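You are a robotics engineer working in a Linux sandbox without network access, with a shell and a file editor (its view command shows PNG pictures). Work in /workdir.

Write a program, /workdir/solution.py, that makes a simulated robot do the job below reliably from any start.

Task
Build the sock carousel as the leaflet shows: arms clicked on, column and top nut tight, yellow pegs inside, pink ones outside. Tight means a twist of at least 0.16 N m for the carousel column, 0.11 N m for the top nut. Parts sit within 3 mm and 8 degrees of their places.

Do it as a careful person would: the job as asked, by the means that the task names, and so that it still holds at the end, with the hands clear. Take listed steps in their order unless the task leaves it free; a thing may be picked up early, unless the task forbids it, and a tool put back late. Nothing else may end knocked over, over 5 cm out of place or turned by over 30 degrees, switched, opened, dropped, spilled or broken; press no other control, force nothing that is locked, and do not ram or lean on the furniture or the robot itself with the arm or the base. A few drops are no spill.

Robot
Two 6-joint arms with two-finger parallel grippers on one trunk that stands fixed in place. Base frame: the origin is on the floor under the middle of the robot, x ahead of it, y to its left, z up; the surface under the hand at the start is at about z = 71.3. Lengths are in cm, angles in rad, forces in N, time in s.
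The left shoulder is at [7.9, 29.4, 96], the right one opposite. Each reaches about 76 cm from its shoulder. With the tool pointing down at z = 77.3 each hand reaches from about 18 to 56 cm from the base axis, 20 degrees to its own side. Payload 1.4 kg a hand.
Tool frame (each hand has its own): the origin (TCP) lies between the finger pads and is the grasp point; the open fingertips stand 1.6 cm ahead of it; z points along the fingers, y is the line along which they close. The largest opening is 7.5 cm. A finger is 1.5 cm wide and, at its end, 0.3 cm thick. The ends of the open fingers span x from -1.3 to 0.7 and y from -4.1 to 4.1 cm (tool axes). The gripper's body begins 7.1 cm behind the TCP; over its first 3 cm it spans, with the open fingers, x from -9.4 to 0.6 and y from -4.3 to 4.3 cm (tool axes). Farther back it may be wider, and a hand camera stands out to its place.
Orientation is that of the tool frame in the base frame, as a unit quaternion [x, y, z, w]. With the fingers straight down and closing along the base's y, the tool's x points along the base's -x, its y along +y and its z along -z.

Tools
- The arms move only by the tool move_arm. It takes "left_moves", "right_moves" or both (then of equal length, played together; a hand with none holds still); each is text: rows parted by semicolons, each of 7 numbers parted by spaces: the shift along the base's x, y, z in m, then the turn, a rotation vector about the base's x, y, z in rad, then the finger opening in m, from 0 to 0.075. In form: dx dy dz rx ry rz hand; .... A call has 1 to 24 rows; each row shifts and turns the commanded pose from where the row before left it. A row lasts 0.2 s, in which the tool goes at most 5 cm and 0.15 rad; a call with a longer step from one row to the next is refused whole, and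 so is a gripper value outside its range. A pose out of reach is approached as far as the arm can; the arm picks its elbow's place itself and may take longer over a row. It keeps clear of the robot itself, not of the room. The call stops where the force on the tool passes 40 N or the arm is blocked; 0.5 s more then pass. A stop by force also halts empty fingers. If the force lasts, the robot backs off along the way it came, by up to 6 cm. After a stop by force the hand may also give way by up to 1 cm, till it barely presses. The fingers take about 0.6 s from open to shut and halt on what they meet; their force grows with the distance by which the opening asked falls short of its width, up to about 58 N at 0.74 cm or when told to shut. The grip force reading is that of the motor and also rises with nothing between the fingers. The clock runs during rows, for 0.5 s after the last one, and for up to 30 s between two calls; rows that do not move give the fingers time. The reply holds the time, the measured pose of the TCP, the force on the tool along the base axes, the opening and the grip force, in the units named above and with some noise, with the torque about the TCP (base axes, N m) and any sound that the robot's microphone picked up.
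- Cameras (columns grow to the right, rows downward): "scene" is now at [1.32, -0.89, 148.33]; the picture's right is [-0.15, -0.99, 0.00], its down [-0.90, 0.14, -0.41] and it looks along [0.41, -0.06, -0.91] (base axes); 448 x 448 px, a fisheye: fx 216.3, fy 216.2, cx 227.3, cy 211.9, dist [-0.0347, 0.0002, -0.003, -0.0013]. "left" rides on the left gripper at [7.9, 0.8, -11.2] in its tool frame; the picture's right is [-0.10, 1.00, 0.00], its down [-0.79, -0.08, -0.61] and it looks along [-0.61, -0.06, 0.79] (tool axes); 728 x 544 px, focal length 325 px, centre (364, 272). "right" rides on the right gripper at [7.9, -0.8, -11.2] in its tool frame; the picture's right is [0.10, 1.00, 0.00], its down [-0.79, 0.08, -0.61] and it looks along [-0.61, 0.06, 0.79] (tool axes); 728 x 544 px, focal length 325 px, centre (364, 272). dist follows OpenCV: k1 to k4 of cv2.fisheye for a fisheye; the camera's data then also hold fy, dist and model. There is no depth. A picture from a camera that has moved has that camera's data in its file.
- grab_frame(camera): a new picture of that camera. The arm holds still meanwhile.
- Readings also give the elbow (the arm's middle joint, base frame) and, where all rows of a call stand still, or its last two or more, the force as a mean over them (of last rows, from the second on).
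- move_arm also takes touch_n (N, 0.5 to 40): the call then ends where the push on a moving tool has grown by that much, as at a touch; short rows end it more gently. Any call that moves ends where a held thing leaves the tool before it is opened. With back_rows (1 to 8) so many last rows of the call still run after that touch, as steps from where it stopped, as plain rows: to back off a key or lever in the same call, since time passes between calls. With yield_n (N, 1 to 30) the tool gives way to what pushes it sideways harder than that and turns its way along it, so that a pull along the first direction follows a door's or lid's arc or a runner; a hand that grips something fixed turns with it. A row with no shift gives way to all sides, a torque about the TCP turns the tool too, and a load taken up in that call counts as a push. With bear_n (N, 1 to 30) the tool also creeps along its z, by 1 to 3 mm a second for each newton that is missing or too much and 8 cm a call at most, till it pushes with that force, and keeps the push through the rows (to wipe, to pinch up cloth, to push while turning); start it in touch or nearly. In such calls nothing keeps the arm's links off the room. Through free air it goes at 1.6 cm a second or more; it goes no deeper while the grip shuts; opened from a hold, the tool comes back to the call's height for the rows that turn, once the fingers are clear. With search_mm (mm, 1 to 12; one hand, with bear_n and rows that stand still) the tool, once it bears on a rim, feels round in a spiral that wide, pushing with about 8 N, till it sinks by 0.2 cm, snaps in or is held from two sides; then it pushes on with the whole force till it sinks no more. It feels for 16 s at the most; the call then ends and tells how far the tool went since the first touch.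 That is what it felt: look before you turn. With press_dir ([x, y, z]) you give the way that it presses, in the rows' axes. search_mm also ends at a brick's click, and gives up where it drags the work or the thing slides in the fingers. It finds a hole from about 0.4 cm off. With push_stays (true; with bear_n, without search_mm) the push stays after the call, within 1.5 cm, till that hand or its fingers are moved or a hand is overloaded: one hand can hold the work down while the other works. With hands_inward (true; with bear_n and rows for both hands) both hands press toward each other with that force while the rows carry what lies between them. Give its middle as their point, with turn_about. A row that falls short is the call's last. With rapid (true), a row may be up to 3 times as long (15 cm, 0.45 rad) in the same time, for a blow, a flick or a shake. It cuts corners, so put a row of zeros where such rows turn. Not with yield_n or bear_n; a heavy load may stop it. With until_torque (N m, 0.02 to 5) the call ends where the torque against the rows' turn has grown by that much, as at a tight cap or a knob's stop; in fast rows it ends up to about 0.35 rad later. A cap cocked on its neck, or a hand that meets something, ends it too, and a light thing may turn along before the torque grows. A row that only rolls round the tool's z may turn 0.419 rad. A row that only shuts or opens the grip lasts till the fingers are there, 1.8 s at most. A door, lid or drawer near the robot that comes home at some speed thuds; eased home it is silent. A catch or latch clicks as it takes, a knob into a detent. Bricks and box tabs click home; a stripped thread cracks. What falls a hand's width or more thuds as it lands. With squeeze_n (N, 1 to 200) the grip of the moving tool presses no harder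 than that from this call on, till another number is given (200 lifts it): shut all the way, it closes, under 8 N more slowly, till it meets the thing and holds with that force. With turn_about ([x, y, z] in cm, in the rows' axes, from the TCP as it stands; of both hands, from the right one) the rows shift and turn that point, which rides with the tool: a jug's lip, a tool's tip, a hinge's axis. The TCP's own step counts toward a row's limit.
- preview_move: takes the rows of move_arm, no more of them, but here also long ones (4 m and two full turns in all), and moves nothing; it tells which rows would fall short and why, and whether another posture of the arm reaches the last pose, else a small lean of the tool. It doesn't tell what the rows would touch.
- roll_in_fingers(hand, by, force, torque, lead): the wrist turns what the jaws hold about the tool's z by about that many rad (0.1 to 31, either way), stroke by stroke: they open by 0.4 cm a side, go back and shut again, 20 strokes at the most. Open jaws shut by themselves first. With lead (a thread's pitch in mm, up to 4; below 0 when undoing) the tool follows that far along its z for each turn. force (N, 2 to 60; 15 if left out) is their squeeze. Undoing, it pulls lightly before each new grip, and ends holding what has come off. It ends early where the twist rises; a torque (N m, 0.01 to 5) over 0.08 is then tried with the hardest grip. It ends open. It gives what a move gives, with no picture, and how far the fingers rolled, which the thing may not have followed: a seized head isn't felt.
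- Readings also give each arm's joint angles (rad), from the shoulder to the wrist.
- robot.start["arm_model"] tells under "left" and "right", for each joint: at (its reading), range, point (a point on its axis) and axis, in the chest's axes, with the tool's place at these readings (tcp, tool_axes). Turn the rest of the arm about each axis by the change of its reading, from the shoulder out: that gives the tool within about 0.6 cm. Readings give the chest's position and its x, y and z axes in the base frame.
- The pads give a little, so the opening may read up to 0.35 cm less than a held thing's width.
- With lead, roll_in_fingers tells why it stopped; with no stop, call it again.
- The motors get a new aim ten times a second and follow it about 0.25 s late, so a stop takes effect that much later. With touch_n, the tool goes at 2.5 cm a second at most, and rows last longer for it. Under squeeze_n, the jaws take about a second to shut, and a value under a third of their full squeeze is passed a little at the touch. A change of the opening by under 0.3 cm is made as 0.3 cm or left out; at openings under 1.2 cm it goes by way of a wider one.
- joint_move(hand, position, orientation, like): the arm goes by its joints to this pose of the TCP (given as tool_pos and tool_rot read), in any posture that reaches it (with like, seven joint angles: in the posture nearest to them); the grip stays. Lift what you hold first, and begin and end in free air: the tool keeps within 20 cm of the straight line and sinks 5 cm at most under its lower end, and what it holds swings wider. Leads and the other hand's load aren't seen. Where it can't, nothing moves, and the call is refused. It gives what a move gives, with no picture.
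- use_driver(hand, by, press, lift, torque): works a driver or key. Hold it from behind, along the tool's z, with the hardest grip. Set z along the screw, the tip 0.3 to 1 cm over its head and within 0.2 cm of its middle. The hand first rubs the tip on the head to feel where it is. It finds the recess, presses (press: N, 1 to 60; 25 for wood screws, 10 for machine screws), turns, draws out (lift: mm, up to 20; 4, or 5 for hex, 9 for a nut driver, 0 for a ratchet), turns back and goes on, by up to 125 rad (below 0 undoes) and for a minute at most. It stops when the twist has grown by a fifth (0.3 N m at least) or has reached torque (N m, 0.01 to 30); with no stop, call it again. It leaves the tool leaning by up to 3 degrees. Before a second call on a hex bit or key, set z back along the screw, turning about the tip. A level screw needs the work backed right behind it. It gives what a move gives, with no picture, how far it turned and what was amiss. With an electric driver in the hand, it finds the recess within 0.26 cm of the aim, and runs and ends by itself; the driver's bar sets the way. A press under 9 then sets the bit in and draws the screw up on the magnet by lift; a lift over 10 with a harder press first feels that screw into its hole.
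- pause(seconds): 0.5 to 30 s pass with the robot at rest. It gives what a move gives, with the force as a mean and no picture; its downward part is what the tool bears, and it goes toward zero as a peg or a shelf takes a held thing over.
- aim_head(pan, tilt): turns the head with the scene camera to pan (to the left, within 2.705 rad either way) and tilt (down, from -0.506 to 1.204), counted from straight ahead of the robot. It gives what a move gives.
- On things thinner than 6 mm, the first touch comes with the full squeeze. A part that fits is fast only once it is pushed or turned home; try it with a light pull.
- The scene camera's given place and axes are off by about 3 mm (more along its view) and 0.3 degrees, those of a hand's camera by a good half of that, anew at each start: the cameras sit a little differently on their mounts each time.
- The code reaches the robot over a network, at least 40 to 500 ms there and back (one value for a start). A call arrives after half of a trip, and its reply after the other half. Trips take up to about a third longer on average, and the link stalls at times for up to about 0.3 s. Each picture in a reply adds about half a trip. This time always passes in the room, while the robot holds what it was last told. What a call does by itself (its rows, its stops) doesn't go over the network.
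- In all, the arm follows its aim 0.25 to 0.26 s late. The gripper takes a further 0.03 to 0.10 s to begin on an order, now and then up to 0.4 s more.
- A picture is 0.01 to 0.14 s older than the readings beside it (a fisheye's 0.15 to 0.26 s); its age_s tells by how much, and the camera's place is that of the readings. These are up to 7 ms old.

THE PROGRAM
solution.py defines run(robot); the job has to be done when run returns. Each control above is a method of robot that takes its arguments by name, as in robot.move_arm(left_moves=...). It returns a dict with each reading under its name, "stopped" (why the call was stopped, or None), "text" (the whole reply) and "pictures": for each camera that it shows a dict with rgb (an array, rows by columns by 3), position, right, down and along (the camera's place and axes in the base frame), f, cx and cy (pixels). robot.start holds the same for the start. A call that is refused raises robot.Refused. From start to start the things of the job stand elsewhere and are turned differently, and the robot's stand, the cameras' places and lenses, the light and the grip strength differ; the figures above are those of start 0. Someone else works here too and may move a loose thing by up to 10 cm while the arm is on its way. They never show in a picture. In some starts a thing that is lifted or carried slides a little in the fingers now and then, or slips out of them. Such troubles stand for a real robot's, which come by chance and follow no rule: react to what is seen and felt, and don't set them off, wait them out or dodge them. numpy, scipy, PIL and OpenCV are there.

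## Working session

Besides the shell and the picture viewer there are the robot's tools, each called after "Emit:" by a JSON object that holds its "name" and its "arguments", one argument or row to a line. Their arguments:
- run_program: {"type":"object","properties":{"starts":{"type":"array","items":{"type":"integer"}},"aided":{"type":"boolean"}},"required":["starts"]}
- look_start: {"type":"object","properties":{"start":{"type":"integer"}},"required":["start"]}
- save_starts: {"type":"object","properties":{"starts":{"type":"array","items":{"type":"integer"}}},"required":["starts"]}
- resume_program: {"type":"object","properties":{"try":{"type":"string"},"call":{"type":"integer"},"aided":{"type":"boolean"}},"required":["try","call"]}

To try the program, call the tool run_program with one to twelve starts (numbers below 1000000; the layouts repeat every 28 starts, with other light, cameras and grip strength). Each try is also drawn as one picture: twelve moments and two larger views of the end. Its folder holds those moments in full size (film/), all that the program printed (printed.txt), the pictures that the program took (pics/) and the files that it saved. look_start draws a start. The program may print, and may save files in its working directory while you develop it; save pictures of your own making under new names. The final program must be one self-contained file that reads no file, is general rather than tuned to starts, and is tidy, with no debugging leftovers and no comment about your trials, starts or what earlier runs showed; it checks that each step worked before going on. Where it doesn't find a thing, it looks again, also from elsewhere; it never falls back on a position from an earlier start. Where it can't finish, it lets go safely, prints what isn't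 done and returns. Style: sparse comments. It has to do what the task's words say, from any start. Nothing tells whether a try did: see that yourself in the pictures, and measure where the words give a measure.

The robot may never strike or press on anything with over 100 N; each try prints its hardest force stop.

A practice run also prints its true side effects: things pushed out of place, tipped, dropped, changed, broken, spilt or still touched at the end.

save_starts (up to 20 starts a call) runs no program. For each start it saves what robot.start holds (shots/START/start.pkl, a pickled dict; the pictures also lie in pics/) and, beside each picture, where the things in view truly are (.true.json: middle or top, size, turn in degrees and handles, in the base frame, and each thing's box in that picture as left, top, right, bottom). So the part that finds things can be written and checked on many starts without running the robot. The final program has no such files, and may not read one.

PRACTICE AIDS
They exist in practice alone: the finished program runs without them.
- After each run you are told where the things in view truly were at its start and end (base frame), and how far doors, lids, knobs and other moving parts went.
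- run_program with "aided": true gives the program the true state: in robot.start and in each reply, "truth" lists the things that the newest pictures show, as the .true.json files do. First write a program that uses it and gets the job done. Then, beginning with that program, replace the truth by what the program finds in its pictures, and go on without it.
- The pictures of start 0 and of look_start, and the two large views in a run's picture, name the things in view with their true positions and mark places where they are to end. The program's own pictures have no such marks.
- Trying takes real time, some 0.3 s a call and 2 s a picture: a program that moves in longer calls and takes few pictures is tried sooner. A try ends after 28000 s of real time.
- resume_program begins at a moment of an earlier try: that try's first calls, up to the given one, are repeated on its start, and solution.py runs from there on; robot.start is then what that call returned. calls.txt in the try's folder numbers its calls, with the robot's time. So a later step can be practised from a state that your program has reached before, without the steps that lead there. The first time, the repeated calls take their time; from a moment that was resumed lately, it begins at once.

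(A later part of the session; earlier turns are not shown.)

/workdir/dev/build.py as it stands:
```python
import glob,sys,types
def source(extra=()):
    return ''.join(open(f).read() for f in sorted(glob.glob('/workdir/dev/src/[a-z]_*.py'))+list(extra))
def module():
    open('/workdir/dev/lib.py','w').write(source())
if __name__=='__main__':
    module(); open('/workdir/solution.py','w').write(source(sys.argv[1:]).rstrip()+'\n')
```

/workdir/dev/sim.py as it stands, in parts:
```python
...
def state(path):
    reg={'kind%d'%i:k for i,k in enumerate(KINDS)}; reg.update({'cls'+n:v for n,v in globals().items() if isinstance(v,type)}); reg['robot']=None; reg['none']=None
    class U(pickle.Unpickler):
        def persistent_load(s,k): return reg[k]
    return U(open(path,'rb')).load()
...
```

```bash
cd /workdir && cat dev/replay.py | head -90; grep -n "TROUBLE" runs/056_start12/trace.txt runs/056_start15/trace.txt | cut -c1-150; ls runs/056_start12/state* runs/056_start15/state* | tr '\n' ' '
```

```text
"""from replay import *; W=replay('41', 'state path'): a robot that gives back the logged replies in their order"""
import sys,glob,os; sys.path.insert(0,'/workdir/dev')
import build
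exec(build.source(['/workdir/dev/devrun.py','/workdir/dev/xlib.py','/tmp/x.py']))
QUIET=False
from film import runlog,shots,dec
class End(Exception): pass
class Fake:
    class Refused(Exception): pass
    def __init__(s,L,first=0): s.start=L['start']; s.L=[e for e in L['log'] if e['n']>first]; s.k=0
    def __getattr__(s,name):
        def f(**kw):
            if s.k>=len(s.L): raise End()
            e=s.L[s.k]; s.k+=1
            if e['kind']!=name: raise End('call %d: %s, logged %s'%(e['n'],name,e['kind']))
            if 'r' not in e: raise s.Refused(e['refused'])
            return undo(e)
        return f
def undo(e):
    r=dict(e['r'])
    if r.get('pictures'): r['pictures']={c:dec(p) for c,p in r['pictures'].items()}
    return r
def replay(run,path=None):
    d,L=runlog(run); os.makedirs('/tmp/rep',exist_ok=True); os.chdir('/tmp/rep')
    if path is None: W=WORK[0]=Builder(Logged(Fake(L))); return W
    if isinstance(path,int): path=d+'/state_%d.pkl'%path
    import re; return boot(Fake(L,int(re.findall(r'(\d+)\.pkl',path)[0])),path)[1]
def at(run,path,call):
    """the state at path, with the hands as they were at call, and that call's picture"""
    W=replay(run,path); d,L=runlog(run); pic=None
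    for e in L['log']:
        if W.robot.n<e['n']<=call and 'r' in e:
            r=undo(e)
            if e['kind']!='grab_frame':
                for h in W.hands: h.note(r)
            elif e['n']==call:
                c=e['kw']['camera']; h=W.hands[c=='right']; shot=r['pictures'][c]; W.robot.truth=r.get('truth')
                if c=='scene': return W,None,plan_view(shot)
                h.read(h.reading,camera_pose(shot)@inverse(h.mount)); return W,h,h.develop(shot)
def tile(ims,nc,name='/workdir/dev/a.png'):
    ims=list(ims)
    while len(ims)%nc: ims.append(0*ims[0])
    cv2.imwrite(name,np.vstack([np.hstack(ims[i:i+nc]) for i in range(0,len(ims),nc)]))
def masks(p):
    im=np.uint8(p.rgb[...,::-1]*0.5)
    for k,c in dict(table=(120,60,0),teal=(200,200,0),pink=(180,100,255),yellow=(0,220,220),wood=(30,90,160),white=(255,255,255)).items(): im[p.masks[k]]=c
    im[~p.free]//=3; return im
runs/056_start12/trace.txt:241:[389] TROUBLE the carousel is not where it was
runs/056_start12/trace.txt:386:[598] TROUBLE the yellow peg is held too much askew
runs/056_start12/trace.txt:394:[617] TROUBLE the fingers do not get round the yellow peg
runs/056_start12/trace.txt:399:[624] TROUBLE the fingers do not get round the yellow peg
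runs/056_start12/trace.txt:404:[633] TROUBLE the yellow peg is not held properly
runs/056_start12/trace.txt:493:[777] TROUBLE no hand can take hold of the yellow peg
runs/056_start12/trace.txt:494:[777] TROUBLE no hand can take hold of the yellow peg
runs/056_start12/trace.txt:495:[777] TROUBLE no hand can take hold of the yellow peg
runs/056_start12/trace.txt:496:[777] TROUBLE no hand can take hold of the yellow peg
runs/056_start12/trace.txt:497:[777] TROUBLE no hand can take hold of the yellow peg
runs/056_start12/trace.txt:498:[777] TROUBLE no hand can take hold of the yellow peg
runs/056_start12/trace.txt:499:[777] TROUBLE no hand can take hold of the yellow peg
runs/056_start12/trace.txt:500:[777] TROUBLE no hand can take hold of the yellow peg
runs/056_start15/trace.txt:303:[551] TROUBLE the carousel is not where it was
runs/056_start12/state_162.pkl runs/056_start12/state_193.pkl runs/056_start12/state_229.pkl runs/056_start12/state_270.pkl runs/056_start12/state_311.pkl runs/056_start12/state_355.pkl runs/056_start12/state_395.pkl runs/056_start12/state_45.pkl runs/056_start12/state_479.pkl runs/056_start12/state_506.pkl runs/056_start12/state_582.pkl runs/056_start12/state_63.pkl runs/056_start12/state_662.pkl runs/056_start12/state_688.pkl runs/056_start12/state_711.pkl runs/056_start12/state_731.pkl runs/056_start12/state_777.pkl runs/056_start12/state_94.pkl runs/056_start15/state_1035.pkl runs/056_start15/state_1080.pkl runs/056_start15/state_116.pkl runs/056_start15/state_161.pkl runs/056_start15/state_225.pkl runs/056_start15/state_255.pkl runs/056_start15/state_281.pkl runs/056_start15/state_304.pkl runs/056_start15/state_325.pkl runs/056_start15/state_371.pkl runs/056_start15/state_395.pkl runs/056_start15/state_421.pkl runs/056_start15/state_458.pkl runs/056_start15/state_49.pkl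 runs/056_start15/state_539.pkl runs/056_start15/state_609.pkl runs/056_start15/state_644.pkl runs/056_start15/state_733.pkl runs/056_start15/state_74.pkl runs/056_start15/state_766.pkl runs/056_start15/state_95.pkl runs/056_start15/state_953.pkl runs/056_start15/state_987.pkl 
```

```bash
cd /workdir && cat dev/devrun.py; cat dev/joints.py; cat dev/simall; cat dev/sim.py
```

```text
import pickle,time,sys,io,traceback
np.set_printoptions(precision=2,suppress=True,linewidth=200)
class Logged:
    def __init__(s,robot,base=0):
        s._r=robot; s.start=robot.start; s.Refused=robot.Refused; s.log=[]; s.n=base; s.truth=robot.start.get('truth')
    def __getattr__(s,name):
        def f(**kw):
            try: r=getattr(s._r,name)(**kw)
            except s.Refused as e:
                s.n+=1; s.log.append(dict(kind=name,kw=kw,refused=str(e),n=s.n)); raise
            s.n+=1; s.truth=r.get('truth',s.truth); d=dict(r)
            if d.get('pictures'): d['pictures']={c:dict(p,rgb=cv2.imencode('.png',p['rgb'])[1]) for c,p in d['pictures'].items()}
            s.log.append(dict(kind=name,kw=kw,r=d,n=s.n)); return r
        return f
    def save(s): pickle.dump(dict(start=s.start,log=s.log),open('log.pkl','wb'))
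def _registry():
    g=globals(); reg={'kind%d'%i:k for i,k in enumerate(KINDS)}
    reg.update({'cls'+n:v for n,v in g.items() if isinstance(v,type) and v.__module__==Hand.__module__})
    return reg
def dump_state(obj,name):
    reg={id(v):k for k,v in _registry().items()}
    class P(pickle.Pickler):
        def persistent_id(s,o):
            if isinstance(o,Logged): return 'robot'
            if isinstance(o,(Picture,Heights)): return 'none'
            return reg.get(id(o))
    P(open(name,'wb')).dump(obj)
def load_state(name,robot):
    reg=_registry(); reg['robot']=robot; reg['none']=None
    class U(pickle.Unpickler):
        def persistent_load(s,k): return reg[k]
    return U(open(name,'rb')).load()
def true_things(robot,word): return [t for t in robot.truth or [] if word in t['name']]
"""dev/py dev/joints.py RUN.start state first last: joints and their lag behind the aim (mrad), by replay"""
import sys; sys.path.insert(0,'/workdir/dev')
from replay import *
import replay as R
run,first,last=sys.argv[1],int(sys.argv[2]),int(sys.argv[3]); d,L=runlog(run)
st=max(n for n in (int(f.split('_')[-1][:-4]) for f in glob.glob(d+'/state_*.pkl')) if n<first)
W=replay(run,st); np.set_printoptions(precision=0,suppress=True,linewidth=200)
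print('usual',[1000*h.usual_leads for h in W.hands])
cmd={h.name:h.read_tool(h.aim) for h in W.hands}
for e in L['log']:
    if st<e['n']<=last and 'r' in e and e['kind']!='grab_frame':
        h=W.hands['right_moves' in e['kw'] or e['kw'].get('hand')=='right']; before=h.reading.copy(); h.note(e['r']); aims=[]
        if e['kind']=='joint_move': cmd[h.name]=pose(e['kw']['position'],Rotation.from_quat(e['kw']['orientation']).as_rotvec()); continue
        for row in e['kw'][h.name+'_moves'].split(';'):
            v=np.array(row.split(),float); cmd[h.name]=nudge(cmd[h.name],v[:6]*[100,100,100,1,1,1]); aims.append(h.read_joints(cmd[h.name]))
        if e['r']['stopped']: cmd[h.name]=h.read_tool(h.reading)
        if e['n']>=first: print(e['n'],'moved',1000*(h.reading-before),'lead',1000*(aims[max(-2,-len(aims))]-h.reading),'z %.2f'%h.here[2,3],h.force)
#!/bin/bash
cd /workdir; A=${1:-"list(range(28))"}
(timeout 570 python3 dev/sim.py "$A[::2]" a > /tmp/s1.txt 2>&1 &  timeout 570 python3 dev/sim.py "$A[1::2]" b > /tmp/s2.txt 2>&1; wait); cat /tmp/s1.txt /tmp/s2.txt | cut -c1-${2:-330}
"""offline planning on true layouts: python3 dev/sim.py 'starts' [v]"""
import sys,time,json,pickle; sys.path.insert(0,'/workdir/dev')
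import build
exec(build.source()); np.set_printoptions(precision=1,suppress=True,linewidth=200)
def trace(*a): pass
NAMES={'weighted carousel foot':FOOT,'carousel hub':HUB,'carousel arm':ARM,'yellow sock peg':PEGS['yellow'],'pink sock peg':PEGS['pink'],'carousel column':COLUMN,'top nut':NUT,'peg block':BLOCK}
class Rob: pass
DB=pickle.load(open('/workdir/dev/truth.pkl','rb'))
def state(path):
    reg={'kind%d'%i:k for i,k in enumerate(KINDS)}; reg.update({'cls'+n:v for n,v in globals().items() if isinstance(v,type)}); reg['robot']=None; reg['none']=None
    class U(pickle.Unpickler):
        def persistent_load(s,k): return reg[k]
    return U(open(path,'rb')).load()
def world(s):
    W=state(DB[s]['state']); old=W.map.parts; W.map.parts=[]; W.doubt=0
    p=DB[s]['scene']; W.room=W.map.room=Room(plan_view(dict(p,rgb=cv2.imdecode(p['rgb'],1))))
    for t in DB[s]['things']:
        if t['name']=='carousel leaflet': W.room.leaflet=pose([*t['centre'][:2],74],heading(W.room.leaflet[:3,0])*Z)@pose(-9.65*X)
    W.ground=Heights.ground(W.room,W.hands)
    for h in W.hands: h.aim=h.reading=W.parking(h); h.errors=USUAL_ERRORS.copy()
    for t in DB[s]['things']:
        c=np.array(t['centre'])
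        if t['name']=='weighted carousel foot': W.carousel=Carousel(c); W.carousel.spun=about(Z,W.random.uniform(0,PI/2))
        elif t['name'] in NAMES:
            k=NAMES[t['name']]; rest=k.rests[0][0]; yaw=np.radians(t['yaw'])
            if k is COLUMN:
                m=[p for p in old if p.kind is COLUMN][0]; rest=UPRIGHT if t['tilt']<10 else rest; yaw=heading(m.frame[:3,2])
            f=lying_at(k,rest,yaw,c)
            if k in PEGS.values():
                if t['tilt']>20: f=pose(c)@about(Z,np.radians(LEAN_YAW))@about(X,np.radians(t['tilt']))@pose(-k.shape.middle)
                else: f=shifted(f,(t['foot_top_z'][0]-74)*Z)
            W.map.parts.append(Part(k,f,0.9,looks=3,rest=f))
    return W
LEAN_YAW=45
def picture(W,marks=(),k=6):
    H=W.heights(); im=np.uint8(255-np.clip((H.top-74)*25+40*(H.top>74),0,255)); im=cv2.cvtColor(im,cv2.COLOR_GRAY2BGR)
    P=lambda p:(int((p[1]-H.CORNER[1])/H.STEP),int((p[0]-H.CORNER[0])/H.STEP))
    for h in W.hands:
        for r in (56,66,72): cv2.circle(im,P(h.shoulder[:2,3]),int(r/H.STEP),(200,150,150),1)
    for q in W.map.parts:
        col={'yellow':(0,200,220),'pink':(180,100,255),'teal':(140,140,0),'wood':(30,90,160),'white':(255,100,0)}[q.kind.colour]
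        cv2.fillConvexPoly(im,cv2.convexHull(np.int32([P(p) for p in carry(q.frame,q.kind.shape.corners)])),col)
        if q.kind is ARM: cv2.circle(im,P(point(q.frame,[PIN_HOLE,0,0])),3,(0,0,0),-1)
    for p in marks: cv2.circle(im,P(p),22,(0,0,255),2)
    return np.ascontiguousarray(im[150:530,100:760][::-1,::-1])
if __name__=='__main__':
  ims=[]
  for s in eval(sys.argv[1]):
    t0=time.time()
    try: W=world(s)
    except Exception as e: print(s,'no world',repr(e)); continue
    C=W.carousel; out=[]; bad=[]; im0=None; marks=[]; W0=world(s)
    for kind in FITTINGS:
        n=0
        while W.loose(kind) and W.map.of(kind):
            try:
                m=(not C.count(ARM) and W.rescue()) or W.choose(kind); n+=1
                if n>8+kind.count: raise Trouble('loops')
            except Trouble as e:
                ps=list(W.map.of(kind)); bad.append((kind.name,str(e)[:20],[(p.middle[:2],int(min(length((p.middle-h.shoulder[:3,3])[:2]) for h in W.hands))) for p in ps])); marks+=[p.middle for p in ps]
                W.map.parts=[p for p in W.map.parts if p not in ps]; break
            if m.spin: out.append('s%.0f'%(m.spin*57.3)); C.spun=about(Z,m.spin)@C.spun
            out.append('%s%s%s%.0f:%.1f'%(kind.name[0].upper() if (m.index is not None) else '~>'[int(m.grip.widths[0]==0)]+m.part.kind.name[0],m.hand.name[0],'*' if m.grip.costs[0]-0.5*m.grip.leans[0]**2>0.1 else '',m.grip.leans[0]*57.3,m.cost))
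            if not m.grip.widths[0]:
                r=(m.part.middle-m.hand.shoulder[:3,3])[:2]; out[-1]+='[d%.0f roll%.0f way%.0f@%.0f yaw%.0f]'%(length(r),np.degrees(m.hand.joints_for(m.source@m.grip.frames[0])[5]),length(m.way),np.degrees(wrap(heading(m.way)-heading(r))),np.degrees(wrap(heading(m.part.frame[:3,0])-heading(r))))
            if (m.index is not None): W.map.parts.remove(m.part); C.filled.append((kind,m.index)); C.update()
            else: m.part.frame=m.target if m.grip.widths[0] else shifted(m.part.frame,m.way)
        while W.loose(kind): C.filled.append((kind,[i for i in range(4) if (kind,i) not in C.filled][0])); C.update()
    print(s,'%.0fs'%(time.time()-t0),' '.join(out),'\n     BAD %s'%bad if bad else '',flush=True)
    im=picture(W0,marks); cv2.putText(im,str(s),(5,25),0,0.9,(0,0,255),2); ims.append(im)
  while len(ims)%3: ims.append(0*ims[0])
  cv2.imwrite('/workdir/dev/%s.png'%(sys.argv[2] if len(sys.argv)>2 else 'a'),np.vstack([np.hstack(ims[i:i+3]) for i in range(0,len(ims),3)]))
```

```bash
cd /workdir && cat > /tmp/p.py <<'EOF'
from sim import *
import glob
np.set_printoptions(precision=0,suppress=True,linewidth=220)
U=[];D=[]
for d in sorted(glob.glob('runs/05[1-6]_start*')):
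    fs=sorted(glob.glob(d+'/state_*.pkl'),key=lambda f:int(f.split('_')[-1][:-4]))
    last={}
    for f in fs:
        try: W=state(f)
        except Exception as e: continue
        for h in W.hands:
            if h.name in last and np.abs(last[h.name]-h.usual_leads).max()>1e-6:
                U.append(h.usual_leads); D.append(h.leads-last[h.name])
            last[h.name]=h.usual_leads
U=np.array(U)*1000;D=np.array(D)*1000
print(len(U))
for n,A in (('usual',U),('leads - usual before',D)):
    print(n); print(np.percentile(A,[0,2,16,50,84,98,100],axis=0).reshape(7,-1))
EOF
dev/py /tmp/p.py; dev/tr 56.15 766 960 170 | head -70
```

```text
[766] move pink peg 1.29 right [0.35] [0.1] [1.38] 3 [38.07 -3.99 76.64]
[787] dip 0.37 [-1.6 -3.8  1.7] [([32.2, 17.8, 85.5], -121.0, 1, 82.8), ([30.3, 14.7, 89.0], 61.0, 0, 86.4)]
[806] dip 0.60 [-0.6 -2.9  4.1] [([32.2, 17.8, 85.5], -120.0, 1, 82.8), ([30.3, 14.7, 88.9], 61.0, 1, 86.2)]
[829] dip 0.51 [-4.  -7.4 -1.4] [([32.2, 17.7, 85.5], -120.0, 1, 82.8), ([30.4, 14.9, 89.4], 60.0, 2, 86.8)]
[852] dip 0.27 [-2.7 -5.3  2.4] [([32.2, 17.8, 85.5], -120.0, 1, 82.8), ([30.4, 14.6, 89.0], 61.0, 2, 86.3)]
[875] dip 0.21 [-0.4 -0.8  0.9] [([32.2, 17.8, 85.5], -120.0, 1, 82.8), ([30.4, 14.8, 89.0], 60.0, 3, 86.3)]
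[898] dip 0.19 [-1.1 -1.1  4.9] [([30.4, 15.2, 89.4], 58.0, 3, 86.7)]
[912] dip -0.08 [-5.  -7.4  0.9] [([32.1, 17.8, 85.5], -121.0, 1, 82.8), ([30.4, 15.0, 89.4], 58.0, 1, 86.8)]
[929] dip -0.30 [-2.8 -5.8  2. ] [([32.2, 17.8, 85.5], -120.0, 1, 82.8), ([30.5, 15.1, 89.4], 59.0, 1, 86.8)]
[940] dip 0.52 [-2.2 -3.   1.3] [([32.2, 17.8, 85.5], -120.0, 1, 82.9), ([30.3, 14.8, 89.1], 58.0, 2, 86.4)]
[953] move pink peg 1.36 left [0.17] [0.04] [1.38] 0 [29.29  3.78 76.65]Traceback (most recent call last):
  File "/tmp/p.py", line 14, in <module>
    last[h.name]=h.usual_leads
                 ^^^^^^^^^^^^^
AttributeError: 'Hand' object has no attribute 'usual_leads'
```

```bash
cd /workdir && sed -i 's/05\[1-6\]/05[5-6]/' /tmp/p.py && dev/py /tmp/p.py; awk -F'[][]' '$2>=775 && $2<=880' runs/056_start15/trace.txt | cut -c1-200 | grep -v "^\[[0-9]*\] *debug" | head -120; cat dev/xlib.py
```

```text
112
usual
[[-14. -45. -24. -25. -25. -14.   4.   6.   2.   6.   9.   5.]
 [-12. -40. -20. -20. -21. -13.   5.  10.   4.   7.   9.   7.]
 [ -9. -26. -17. -14. -14. -12.   7.  15.   7.   8.  11.   9.]
 [ -8. -20. -13. -11. -13. -11.   8.  19.  10.  10.  12.  11.]
 [ -7. -19. -11.  -9. -11.  -9.   9.  23.  12.  14.  14.  13.]
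 [ -3. -14. -10.  -7. -11.  -8.  11.  27.  13.  16.  20.  17.]
 [ -3. -13.  -9.  -6. -11.  -7.  11.  29.  14.  16.  24.  21.]]
leads - usual before
[[ -5. -16.  -9. -16. -15.  -5.  -3. -14.  -8.  -6.  -8. -11.]
 [ -3.  -9.  -7. -11.  -6.  -4.  -2.  -9.  -7.  -4.  -3.  -7.]
 [ -1.  -3.  -2.  -4.  -1.  -1.  -1.  -3.  -3.  -0.  -1.  -2.]
 [  0.   0.   0.  -0.   0.   0.  -0.   0.  -0.   0.   0.  -0.]
 [  1.   2.   0.   3.   2.   2.   0.   4.   2.   1.   1.   1.]
 [  2.   7.   4.   8.   6.   4.   3.  10.   6.   6.   5.   8.]
 [  3.  11.   6.  10.   6.   6.   4.  11.  11.   9.  18.  12.]]
[777]    held 0.90 53.71 [1.85 0.1  5.77]
[777]    arm 0.93 54.00 [-0.01 -0.02  0.03  0.   -0.    0.  ]
   [777] met 0.81/112 0.91/161 0.93/54 dz 0.04 spun [-0.01 -0.02  0.  ] [  0.4  -0.  -31.4] [(-32.0, 0)]  ERR pink lean 20 along -0.20 prior -0.18 lat 0.05
[777]    miss [  2.72 -22.81  -5.73  -0.34  -0.33  -0.28]
[781]    held 0.94 54.72 [1.81 0.05 5.74]
[781]    arm 0.95 56.00 [-0.01 -0.02  0.02 -0.    0.   -0.  ]
   [781] met 0.79/107 0.90/168 0.95/56 dz 0.06 spun [-0.02 -0.04  0.02] [  0.4   0.  -31.7] [(-32.0, 0)]  ERR pink lean 20 along -0.27 prior -0.22 lat 0.12
[781]    miss [-0.92 -0.58  0.01  0.16  0.35 -0.38]
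[786]    held 0.95 52.71 [1.81 0.04 5.75]
[786]    arm 0.98 56.00 [-0.01 -0.02  0.02 -0.    0.    0.  ]
   [786] met 0.80/96 0.91/169 0.98/56 dz 0.05 spun [-0.01 -0.03 -0.  ] [  0.3   0.1 -31.6] [(-32.0, 0)]  ERR pink lean 20 along -0.23 prior -0.18 lat 0.07
[786]    miss [-0.84  0.02 -0.02  0.22  0.36 -0.36]
[787] dip 0.37 [-1.6 -3.8  1.7] [([32.2, 17.8, 85.5], -121.0, 1, 82.8), ([30.3, 14.7, 89.0], 61.0, 0, 86.4)]
[788]    arm 0.94 45.00 [ 0.01 -0.03  0.02 -0.   -0.   -0.01]
   [788] met 0.86/101 0.91/153 0.94/45 dz 0.08 spun [-0.01 -0.01  0.05] [  1.2  -0.2 -31.6] [(-32.0, 1)]  ERR pink lean 20 along -0.27 prior -0.23 lat 0.08
[788] sunk 0.25 [-0.01 -0.02  0.03] [-0.07 -0.1  -0.25]
[790]    held 0.93 55.84 [1.73 0.05 5.82]
[790]    arm 0.91 44.00 [-0.02 -0.01  0.01 -0.    0.    0.  ]
   [790] met 0.82/99 0.89/153 0.91/44 dz 0.09 spun [ 0.   -0.01  0.05] [ -0.8   0.2 -31.6] [(-32.0, 1)]  ERR pink lean 20 along -0.17 prior -0.20 lat 0.11
[790]    miss [ 0.03 -0.06  2.01  0.18  0.5  -0.32]
[795]    held 0.93 52.70 [1.72 0.03 5.84]
[795]    arm 0.91 44.00 [-0.02 -0.01  0.02 -0.    0.    0.  ]
   [795] met 0.86/99 0.90/156 0.91/44 dz 0.13 spun [-0.02 -0.04  0.09] [ -0.7   0.2 -31.2] [(-31.0, 1)]  ERR pink lean 20 along -0.15 prior -0.19 lat 0.01
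[795]    miss [ 0.16  0.2   2.    0.33  0.47 -0.35]
[800]    held 0.93 52.70 [1.74 0.03 5.82]
[800]    arm 0.90 44.00 [-0.02 -0.01  0.02  0.    0.    0.01]
   [800] met 0.83/98 0.90/154 0.90/44 dz 0.13 spun [-0.03 -0.04  0.07] [ -0.8   0.2 -31.1] [(-31.0, 1)]  ERR pink lean 20 along -0.19 prior -0.21 lat 0.01
[800]    miss [ 0.4   0.35  1.94  0.34  0.47 -0.25]
[805]    held 0.88 50.71 [1.8  0.01 5.77]
[805]    arm 0.95 57.00 [-0.   -0.02  0.02 -0.    0.   -0.  ]
   [805] met 0.81/106 0.93/174 0.95/57 dz 0.04 spun [-0.01 -0.01  0.03] [ -1.    0.2 -31.2] [(-31.0, 1)]  ERR pink lean 20 along -0.24 prior -0.22 lat 0.07
[805]    miss [-0.09  0.09 -1.28  0.4   0.5  -0.3 ]
[806] dip 0.60 [-0.6 -2.9  4.1] [([32.2, 17.8, 85.5], -120.0, 1, 82.8), ([30.3, 14.7, 88.9], 61.0, 1, 86.2)]
[807]    arm 0.89 45.00 [-0.   -0.01  0.01  0.    0.   -0.  ]
   [807] met 0.86/88 0.92/149 0.89/45 dz 0.02 spun [0.   0.01 0.04] [  1.4  -0.2 -31.1] [(-31.0, 1)]  ERR pink lean 20 along -0.21 prior -0.19 lat 0.08
[807] sunk 0.32 [ 0.05  0.12 -0.14] [-0.1  -0.14 -0.32]
[809]    held 0.90 52.70 [1.74 0.01 5.82]
[809]    arm 0.94 43.00 [ 0.01 -0.02  0.01 -0.   -0.   -0.01]
   [809] met 0.87/92 0.92/152 0.94/43 dz 0.07 spun [0.01 0.01 0.04] [ -0.8   0.2 -31. ] [(-31.0, 1)]  ERR pink lean 20 along -0.23 prior -0.25 lat 0.02
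[809]    miss [ 0.74 -0.69  1.96  0.25  0.09 -0.35]
[814]    held 0.92 51.70 [1.75 0.   5.82]
[814]    arm 0.93 44.00 [ 0.   -0.02  0.03 -0.   -0.   -0.  ]
   [814] met 0.91/94 0.91/150 0.93/44 dz 0.12 spun [-0.01 -0.02  0.06] [ -0.7   0.2 -31.4] [(-31.0, 1)]  ERR pink lean 20 along -0.22 prior -0.24 lat 0.02
[814]    miss [ 0.76 -0.23  1.98  0.3  -0.03 -0.18]
[819]    held 0.91 51.70 [1.74 0.   5.82]
[819]    arm 0.95 43.00 [ 0.03 -0.02  0.02 -0.   -0.   -0.01]
   [819] met 0.88/86 0.92/153 0.95/43 dz 0.13 spun [-0.02 -0.03  0.08] [ -0.8   0.2 -31.2] [(-31.0, 1)]  ERR pink lean 20 along -0.15 prior -0.17 lat 0.03
[819]    miss [ 1.33 -0.04  1.73  0.24 -0.07 -0.18]
[824]    held 0.92 51.70 [ 1.73 -0.    5.82]
[824]    arm 0.96 44.00 [-0.01 -0.02  0.02 -0.    0.   -0.  ]
   [824] met 0.62/83 0.90/144 0.96/44 dz 0.05 spun [0.05 0.11 0.29] [ -2.2   0.7 -31. ] [(-31.0, 2)]  ERR pink lean 20 along -0.18 prior -0.20 lat 0.04
[824]    miss [ 0.48  0.19  1.74  0.36  0.48 -0.03]
[829] dip 0.51 [-4.  -7.4 -1.4] [([32.2, 17.7, 85.5], -120.0, 1, 82.8), ([30.4, 14.9, 89.4], 60.0, 2, 86.8)]
[830]    arm 0.98 53.00 [-0.03 -0.02  0.04 -0.    0.    0.  ]
   [830] met 0.89/68 0.94/170 0.98/53 dz 0.03 spun [-0.02 -0.03  0.04] [  1.2  -0.1 -30.9] [(-31.0, 1)]  ERR pink lean 20 along -0.11 prior -0.14 lat 0.02
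[830] sunk -0.12 [ 0.07  0.17 -0.2 ] [0.06 0.19 0.12]
[832]    held 0.91 50.71 [ 1.8  -0.01  5.77]
[832]    arm 0.96 55.00 [-0.   -0.02  0.03 -0.    0.   -0.  ]
   [832] met 0.82/85 0.93/169 0.96/55 dz 0.04 spun [-0.03 -0.02  0.04] [  0.4  -0.  -31. ] [(-31.0, 0)]  ERR pink lean 20 along -0.24 prior -0.22 lat 0.09
[832]    miss [ 1.79 -0.84 -1.88  0.42 -0.76 -0.05]
[837]    held 0.92 51.84 [ 1.68 -0.02  5.85]
[837]    arm 0.88 47.00 [-0.01 -0.03  0.04 -0.    0.   -0.  ]
   [837] met 0.80/94 0.92/153 0.88/47 dz 0.09 spun [-0.   -0.01  0.06] [ -0.8   0.2 -31.3] [(-31.0, 1)]  ERR pink lean 20 along -0.12 prior -0.17 lat 0.02
[837]    miss [ 0.35 -1.51  1.98  0.31  0.81  0.1 ]
[842]    held 0.89 50.71 [ 1.79 -0.03  5.77]
[842]    arm 0.96 53.00 [ 0.   -0.01  0.01 -0.    0.   -0.  ]
   [842] met 0.83/99 0.93/166 0.96/53 dz 0.10 spun [-0.01 -0.02  0.08] [ -0.9   0.3 -30.8] [(-31.0, 1)]  ERR pink lean 20 along -0.18 prior -0.17 lat 0.02
[842]    miss [ 0.78  0.51 -0.89  0.6  -0.33 -0.3 ]
[847]    held 0.87 52.71 [ 1.86 -0.03  5.75]
[847]    arm 0.96 48.00 [ 0.   -0.01 -0.   -0.   -0.   -0.  ]
   [847] met 0.86/93 0.93/160 0.96/48 dz 0.06 spun [-0.01  0.01  0.03] [  0.2   0.  -30.8] [(-31.0, 0)]  ERR pink lean 20 along -0.20 prior -0.16 lat 0.07
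[847]    miss [ 2.72  0.39 -0.4   0.6  -0.94 -0.29]
[852] dip 0.27 [-2.7 -5.3  2.4] [([32.2, 17.8, 85.5], -120.0, 1, 82.8), ([30.4, 14.6, 89.0], 61.0, 2, 86.3)]
[853]    arm 0.91 45.00 [ 0.02 -0.02  0.01 -0.   -0.   -0.01]
   [853] met 0.88/100 0.92/150 0.91/45 dz 0.04 spun [0.02 0.02 0.04] [  1.4  -0.2 -31. ] [(-31.0, 1)]  ERR pink lean 20 along -0.20 prior -0.16 lat 0.10
[853] sunk 0.27 [ 0.09  0.14 -0.19] [-0.07 -0.2  -0.27]
[855]    held 0.89 51.70 [ 1.71 -0.03  5.83]
[855]    arm 0.87 45.00 [ 0.   -0.02  0.02  0.    0.   -0.  ]
   [855] met 0.87/83 0.91/154 0.87/45 dz 0.07 spun [ 0.   -0.    0.05] [ -0.8   0.2 -30.8] [(-31.0, 1)]  ERR pink lean 20 along -0.14 prior -0.18 lat 0.03
[855]    miss [ 0.51  0.77  1.84  0.56  0.7  -0.26]
[860]    held 0.95 50.71 [ 1.8  -0.03  5.76]
[860]    arm 0.95 58.00 [-0.02 -0.03  0.03 -0.    0.    0.  ]
   [860] met 0.81/95 0.93/179 0.95/58 dz 0.09 spun [-0.02 -0.02  0.08] [ -0.7   0.2 -31. ] [(-31.0, 1)]  ERR pink lean 20 along -0.22 prior -0.19 lat 0.04
[860]    miss [-0.24  1.72 -1.02  0.66 -0.25 -0.19]
[865]    held 0.84 50.71 [ 1.81 -0.04  5.75]
[865]    arm 0.90 61.00 [-0.01 -0.02  0.03  0.    0.    0.  ]
   [865] met 0.84/85 0.91/183 0.90/61 dz 0.07 spun [-0.01 -0.02  0.03] [  0.2   0.1 -31.3] [(-31.0, 0)]  ERR pink lean 20 along -0.13 prior -0.09 lat 0.02
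[865]    miss [-1.39 -1.34 -1.36  0.58 -0.51  0.15]
[870]    held 0.86 50.71 [ 1.77 -0.04  5.78]
[870]    arm 0.95 57.00 [-0.   -0.04  0.03 -0.   -0.   -0.01]
   [870] met 0.90/80 0.93/178 0.95/57 dz 0.07 spun [-0.02 -0.03  0.07] [  0.4   0.  -31.3] [(-31.0, 0)]  ERR pink lean 20 along -0.17 prior -0.16 lat 0.05
[870]    miss [-0.68 -1.13 -0.84  0.44 -0.54 -0.04]
[875] dip 0.21 [-0.4 -0.8  0.9] [([32.2, 17.8, 85.5], -120.0, 1, 82.8), ([30.4, 14.8, 89.0], 60.0, 3, 86.3)]
[876]    arm 0.98 43.00 [-0.02 -0.01  0.01 -0.    0.    0.  ]
   [876] met 0.93/83 0.96/153 0.98/43 dz 0.05 spun [0.02 0.02 0.08] [  1.3  -0.2 -31.3] [(-31.0, 1)]  ERR pink lean 20 along -0.25 prior -0.24 lat 0.09
[876] sunk 0.23 [ 0.1   0.16 -0.21] [-0.01 -0.14 -0.23]
[878]    held 0.94 51.70 [ 1.73 -0.03  5.82]
[878]    arm 0.91 44.00 [ 0.02 -0.03  0.02 -0.   -0.   -0.01]
   [878] met 0.86/84 0.93/147 0.91/44 dz 0.06 spun [0.02 0.01 0.05] [ -0.6   0.2 -31.3] [(-31.0, 1)]  ERR pink lean 20 along -0.14 prior -0.16 lat 0.00
[878]    miss [ 1.01  0.19  1.75  0.39 -0.52 -0.25]
def log(*a):
    if QUIET: print(*a,file=open('trace.txt','a'))
    else: print(*a)
QUIET=True
def tr(robot,*words): return [(x['centre'],x['yaw'],x['tilt'],x['foot_top_z'][0]) for w in words for x in true_things(robot,w) if 'thumb' not in x['name']]
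def near(robot,word,p,r=4): return [(x['centre'],x['yaw'],x['tilt'],x['foot_top_z'][0]) for x in true_things(robot,word) if length(np.array(x['centre'])[:2]-p[:2])<r and x['centre'][2]>p[2]-5]
def trace(*a):
    W=WORK[0]
    log('[%d]'%W.robot.n if W else '',*['%.2f'%x if isinstance(x,float) else x for x in a])
def say(h,tag,word=None):
    r=h.reply; t=r['text']; extra=[l for l in t.split('\n') if not l.startswith(('left','right','time','chest','head'))]
    print('[%d] %s t=%.0f'%(h.robot.n,tag,r['time_s']),h.here[:3,3],'lag',np.round((h.joints-h.aim)*100,1),'w %.2f F'%h.width,h.force,'T',h.torque,'|',' '.join(extra)[:200],near(h.robot,word,h.here[:3,3]) if word else '')
def boot(robot,path):
    import re
    robot=Logged(robot,int(re.findall(r'(\d+)\.pkl',path)[0])); W=load_state(path,robot); WORK[0]=W
    for h in W.hands:
        if not hasattr(h,'gears'): h.gears=np.tanh((h.aim-h.reading)/0.003); h.heard=''
    for v in W.map.views:
        if not hasattr(v,'gears'): v.gears=None if v.lag is None else np.tanh(v.lag/0.003); W.map.old=True
    if W.map.__dict__.pop('old',0): W.map.adjust()
    W.__dict__.setdefault('tight',{COLUMN}); W.doubt=0
    if W.carousel: W.carousel.__dict__.setdefault('lost',False)
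    for h in W.hands: h.__dict__.setdefault('last_held',np.full(3,-100.)); h.__dict__.setdefault('usual_leads',np.array([-FRICTION,FRICTION]))
    if W.carousel: W.carousel.__dict__.setdefault('skews',np.zeros(4)); W.carousel.__dict__.setdefault('unchecked',[]); W.carousel.update()
    if hasattr(W.room,'frame'):
        L=pickle.load(open(path.rsplit('/',1)[0]+'/log.pkl','rb')); p=[e['r']['pictures']['scene'] for e in L['log'] if e['kw'].get('camera')=='scene'][0]
        W.room=W.map.room=Room(plan_view(dict(p,rgb=cv2.imdecode(p['rgb'],1)))); W.ground=Heights.ground(W.room,W.hands)
    W.ground=Heights.ground(W.room,W.hands)
    return robot,W
def checkpoint(W,loud=True):
    dump_state(W,'state_%d.pkl'%W.robot.n); log('== state %d t=%.0f cpu=%.0f'%(W.robot.n,max(h.reply['time_s'] for h in W.hands),time.process_time()),[(k.name,i) for k,i in W.carousel.filled][-1:])
def report(W,robot=None):
    for q in W.map.parts: print('  %-11s'%q.kind.name,q.middle,'%.0f'%(heading(q.frame[:3,0 if q.upright else 2])*57.3),q.upright,q.looks,'%.2f'%q.merit)
def overlay(p,items,box=(164,30,564,400),sc=2):
    x0,y0,x1,y1=box
    im=cv2.resize(np.uint8(p.rgb[y0:y1,x0:x1,::-1]),None,fx=sc,fy=sc,interpolation=cv2.INTER_CUBIC); im=np.uint8(255*(im/255.)**0.7)
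    for shape,frame,col in items:
        eye=point(inverse(frame),p.eye); pts,_,_=shape.edges(eye,3*length(eye-shape.middle)/p.focal); pts=carry(frame,pts); pts=pts[p.shows(pts,shape)]
        for u in (p.project(pts)-[x0,y0]+0.5)*sc-0.5: cv2.circle(im,(int(u[0]*16),int(u[1]*16)),12,col,-1,cv2.LINE_AA,4)
    return im
def debug(hand,p,held=None,slot=None):
    W=WORK[0]; n=hand.robot.n; C=W.carousel; b,c=LAST[:2]; arm=LAST[2] if len(LAST)>2 else None
    im=overlay(p,([(hand.load.kind.shape,held,(0,0,255))] if held is not None else [])+[(C.stem,b.frame,(0,255,255))]+([(ARM.shape,arm.frame,(0,255,0))] if arm else [(C.rotor,c.frame,(0,255,0))] if c else []))
    m=' '.join('%.2f/%d'%(x.met,x.count) for x in (b,c,arm) if x)
    cv2.putText(im,'%d %s'%(n,m),(5,25),0,0.8,(255,255,0),2); cv2.imwrite('ov_%04d.jpg'%n,im)
    extra=''
    if held is not None and hand.load.kind is ARM:
        hub=tr(hand.robot,'hub'); me=sorted(true_things(hand.robot,'carousel arm'),key=lambda x:length(np.array(x['centre'])-held[:3,3]))[:1]
        if hub and me: extra='SKEW seen %.1f true %.0f'%(-gap(slot,held)[5]*57.3,wrap(me[0]['yaw']-hub[0][1],90))
    if held is not None:
        kind=hand.load.kind; mid=point(held,kind.shape.middle); T=hand.robot.truth or []
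        ref,word=(point(arm.frame,ARM.shape.middle),'carousel arm') if arm else (point(c.frame,HUB.shape.middle),'hub') if kind is ARM else (point(b.frame,FOOT.shape.middle),'foot')
        near1=lambda w,p:min([np.array(x['centre']) for x in T if w in x['name'] and 'block' not in x['name']]+[np.full(3,999.)],key=lambda q:length(q-p))
        sight=unit(point(held,FITTINGS[kind].lip)-p.eye); true=near1(kind.name.split()[-1],mid)-near1(word,ref); e=mid-ref-true; e0=point(hand.here@hand.load.taken,kind.shape.middle)-ref-true
        extra+=' ERR %s lean %.0f along %.2f prior %.2f lat %.2f'%(kind.name.split()[0],hand.load.move.grip.leans[0]*57.3,e@sight,e0@sight,length(e-e@sight*sight))
    log('   [%d] met'%n,m,'dz %.2f'%(b.frame[2,3]-74),'spun',C.spun[:3,3],np.round(angles(C.spun[:3,:3])*57.3,1),[t[1:3] for t in tr(hand.robot,'hub')],extra)
WORK=[None]
```

```bash
cd /workdir && cat runs/05[0-6]_start*/trace.txt | grep "\] press" | awk '{print $3}' | sort -n | uniq -c; grep -h "\] press 1[58]" runs/05[0-6]_start*/trace.txt | cut -c1-200 | head -30; grep -h "\] sunk" runs/05[1-6]_start*/trace.txt | awk '{printf "%.1f\n", $3}' | sort -n | uniq -c | tr '\n' ' '
```

```text
    321 6
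     54 9
      1 12
      1 15
      3 18
[692] press 15 1.63 [-1.4 -3.2  2.3] [([20.5, 18.0, 87.2], 174.0, 2, 84.5)] [([26.4, 16.9, 82.1], 64.0, 0, 76.2)]
[694] press 18 0.02 [-0.5 -2.6  2.9] [([20.5, 17.9, 85.5], 174.0, 1, 82.8)] [([26.4, 16.9, 82.1], 65.0, 0, 76.2)]
[695] press 18 -1.27 [-5.4 -4.2 26.1] [([20.5, 18.0, 85.4], 174.0, 2, 82.7)] [([26.4, 16.9, 82.1], 65.0, 0, 76.2)]
[697] press 18 -0.13 [-1.1 -3.7  4.5] [([20.5, 18.0, 85.5], 174.0, 2, 82.8)] [([26.4, 16.9, 82.1], 65.0, 0, 76.2)]
      1 -0.5       1 -0.4       3 -0.3       5 -0.2      14 -0.1      40 -0.0      19 0.0      21 0.1      12 0.2      25 0.3      23 0.4      24 0.5      16 0.6      26 0.7      17 0.8      10 0.9       1 1.0       2 1.1 
```

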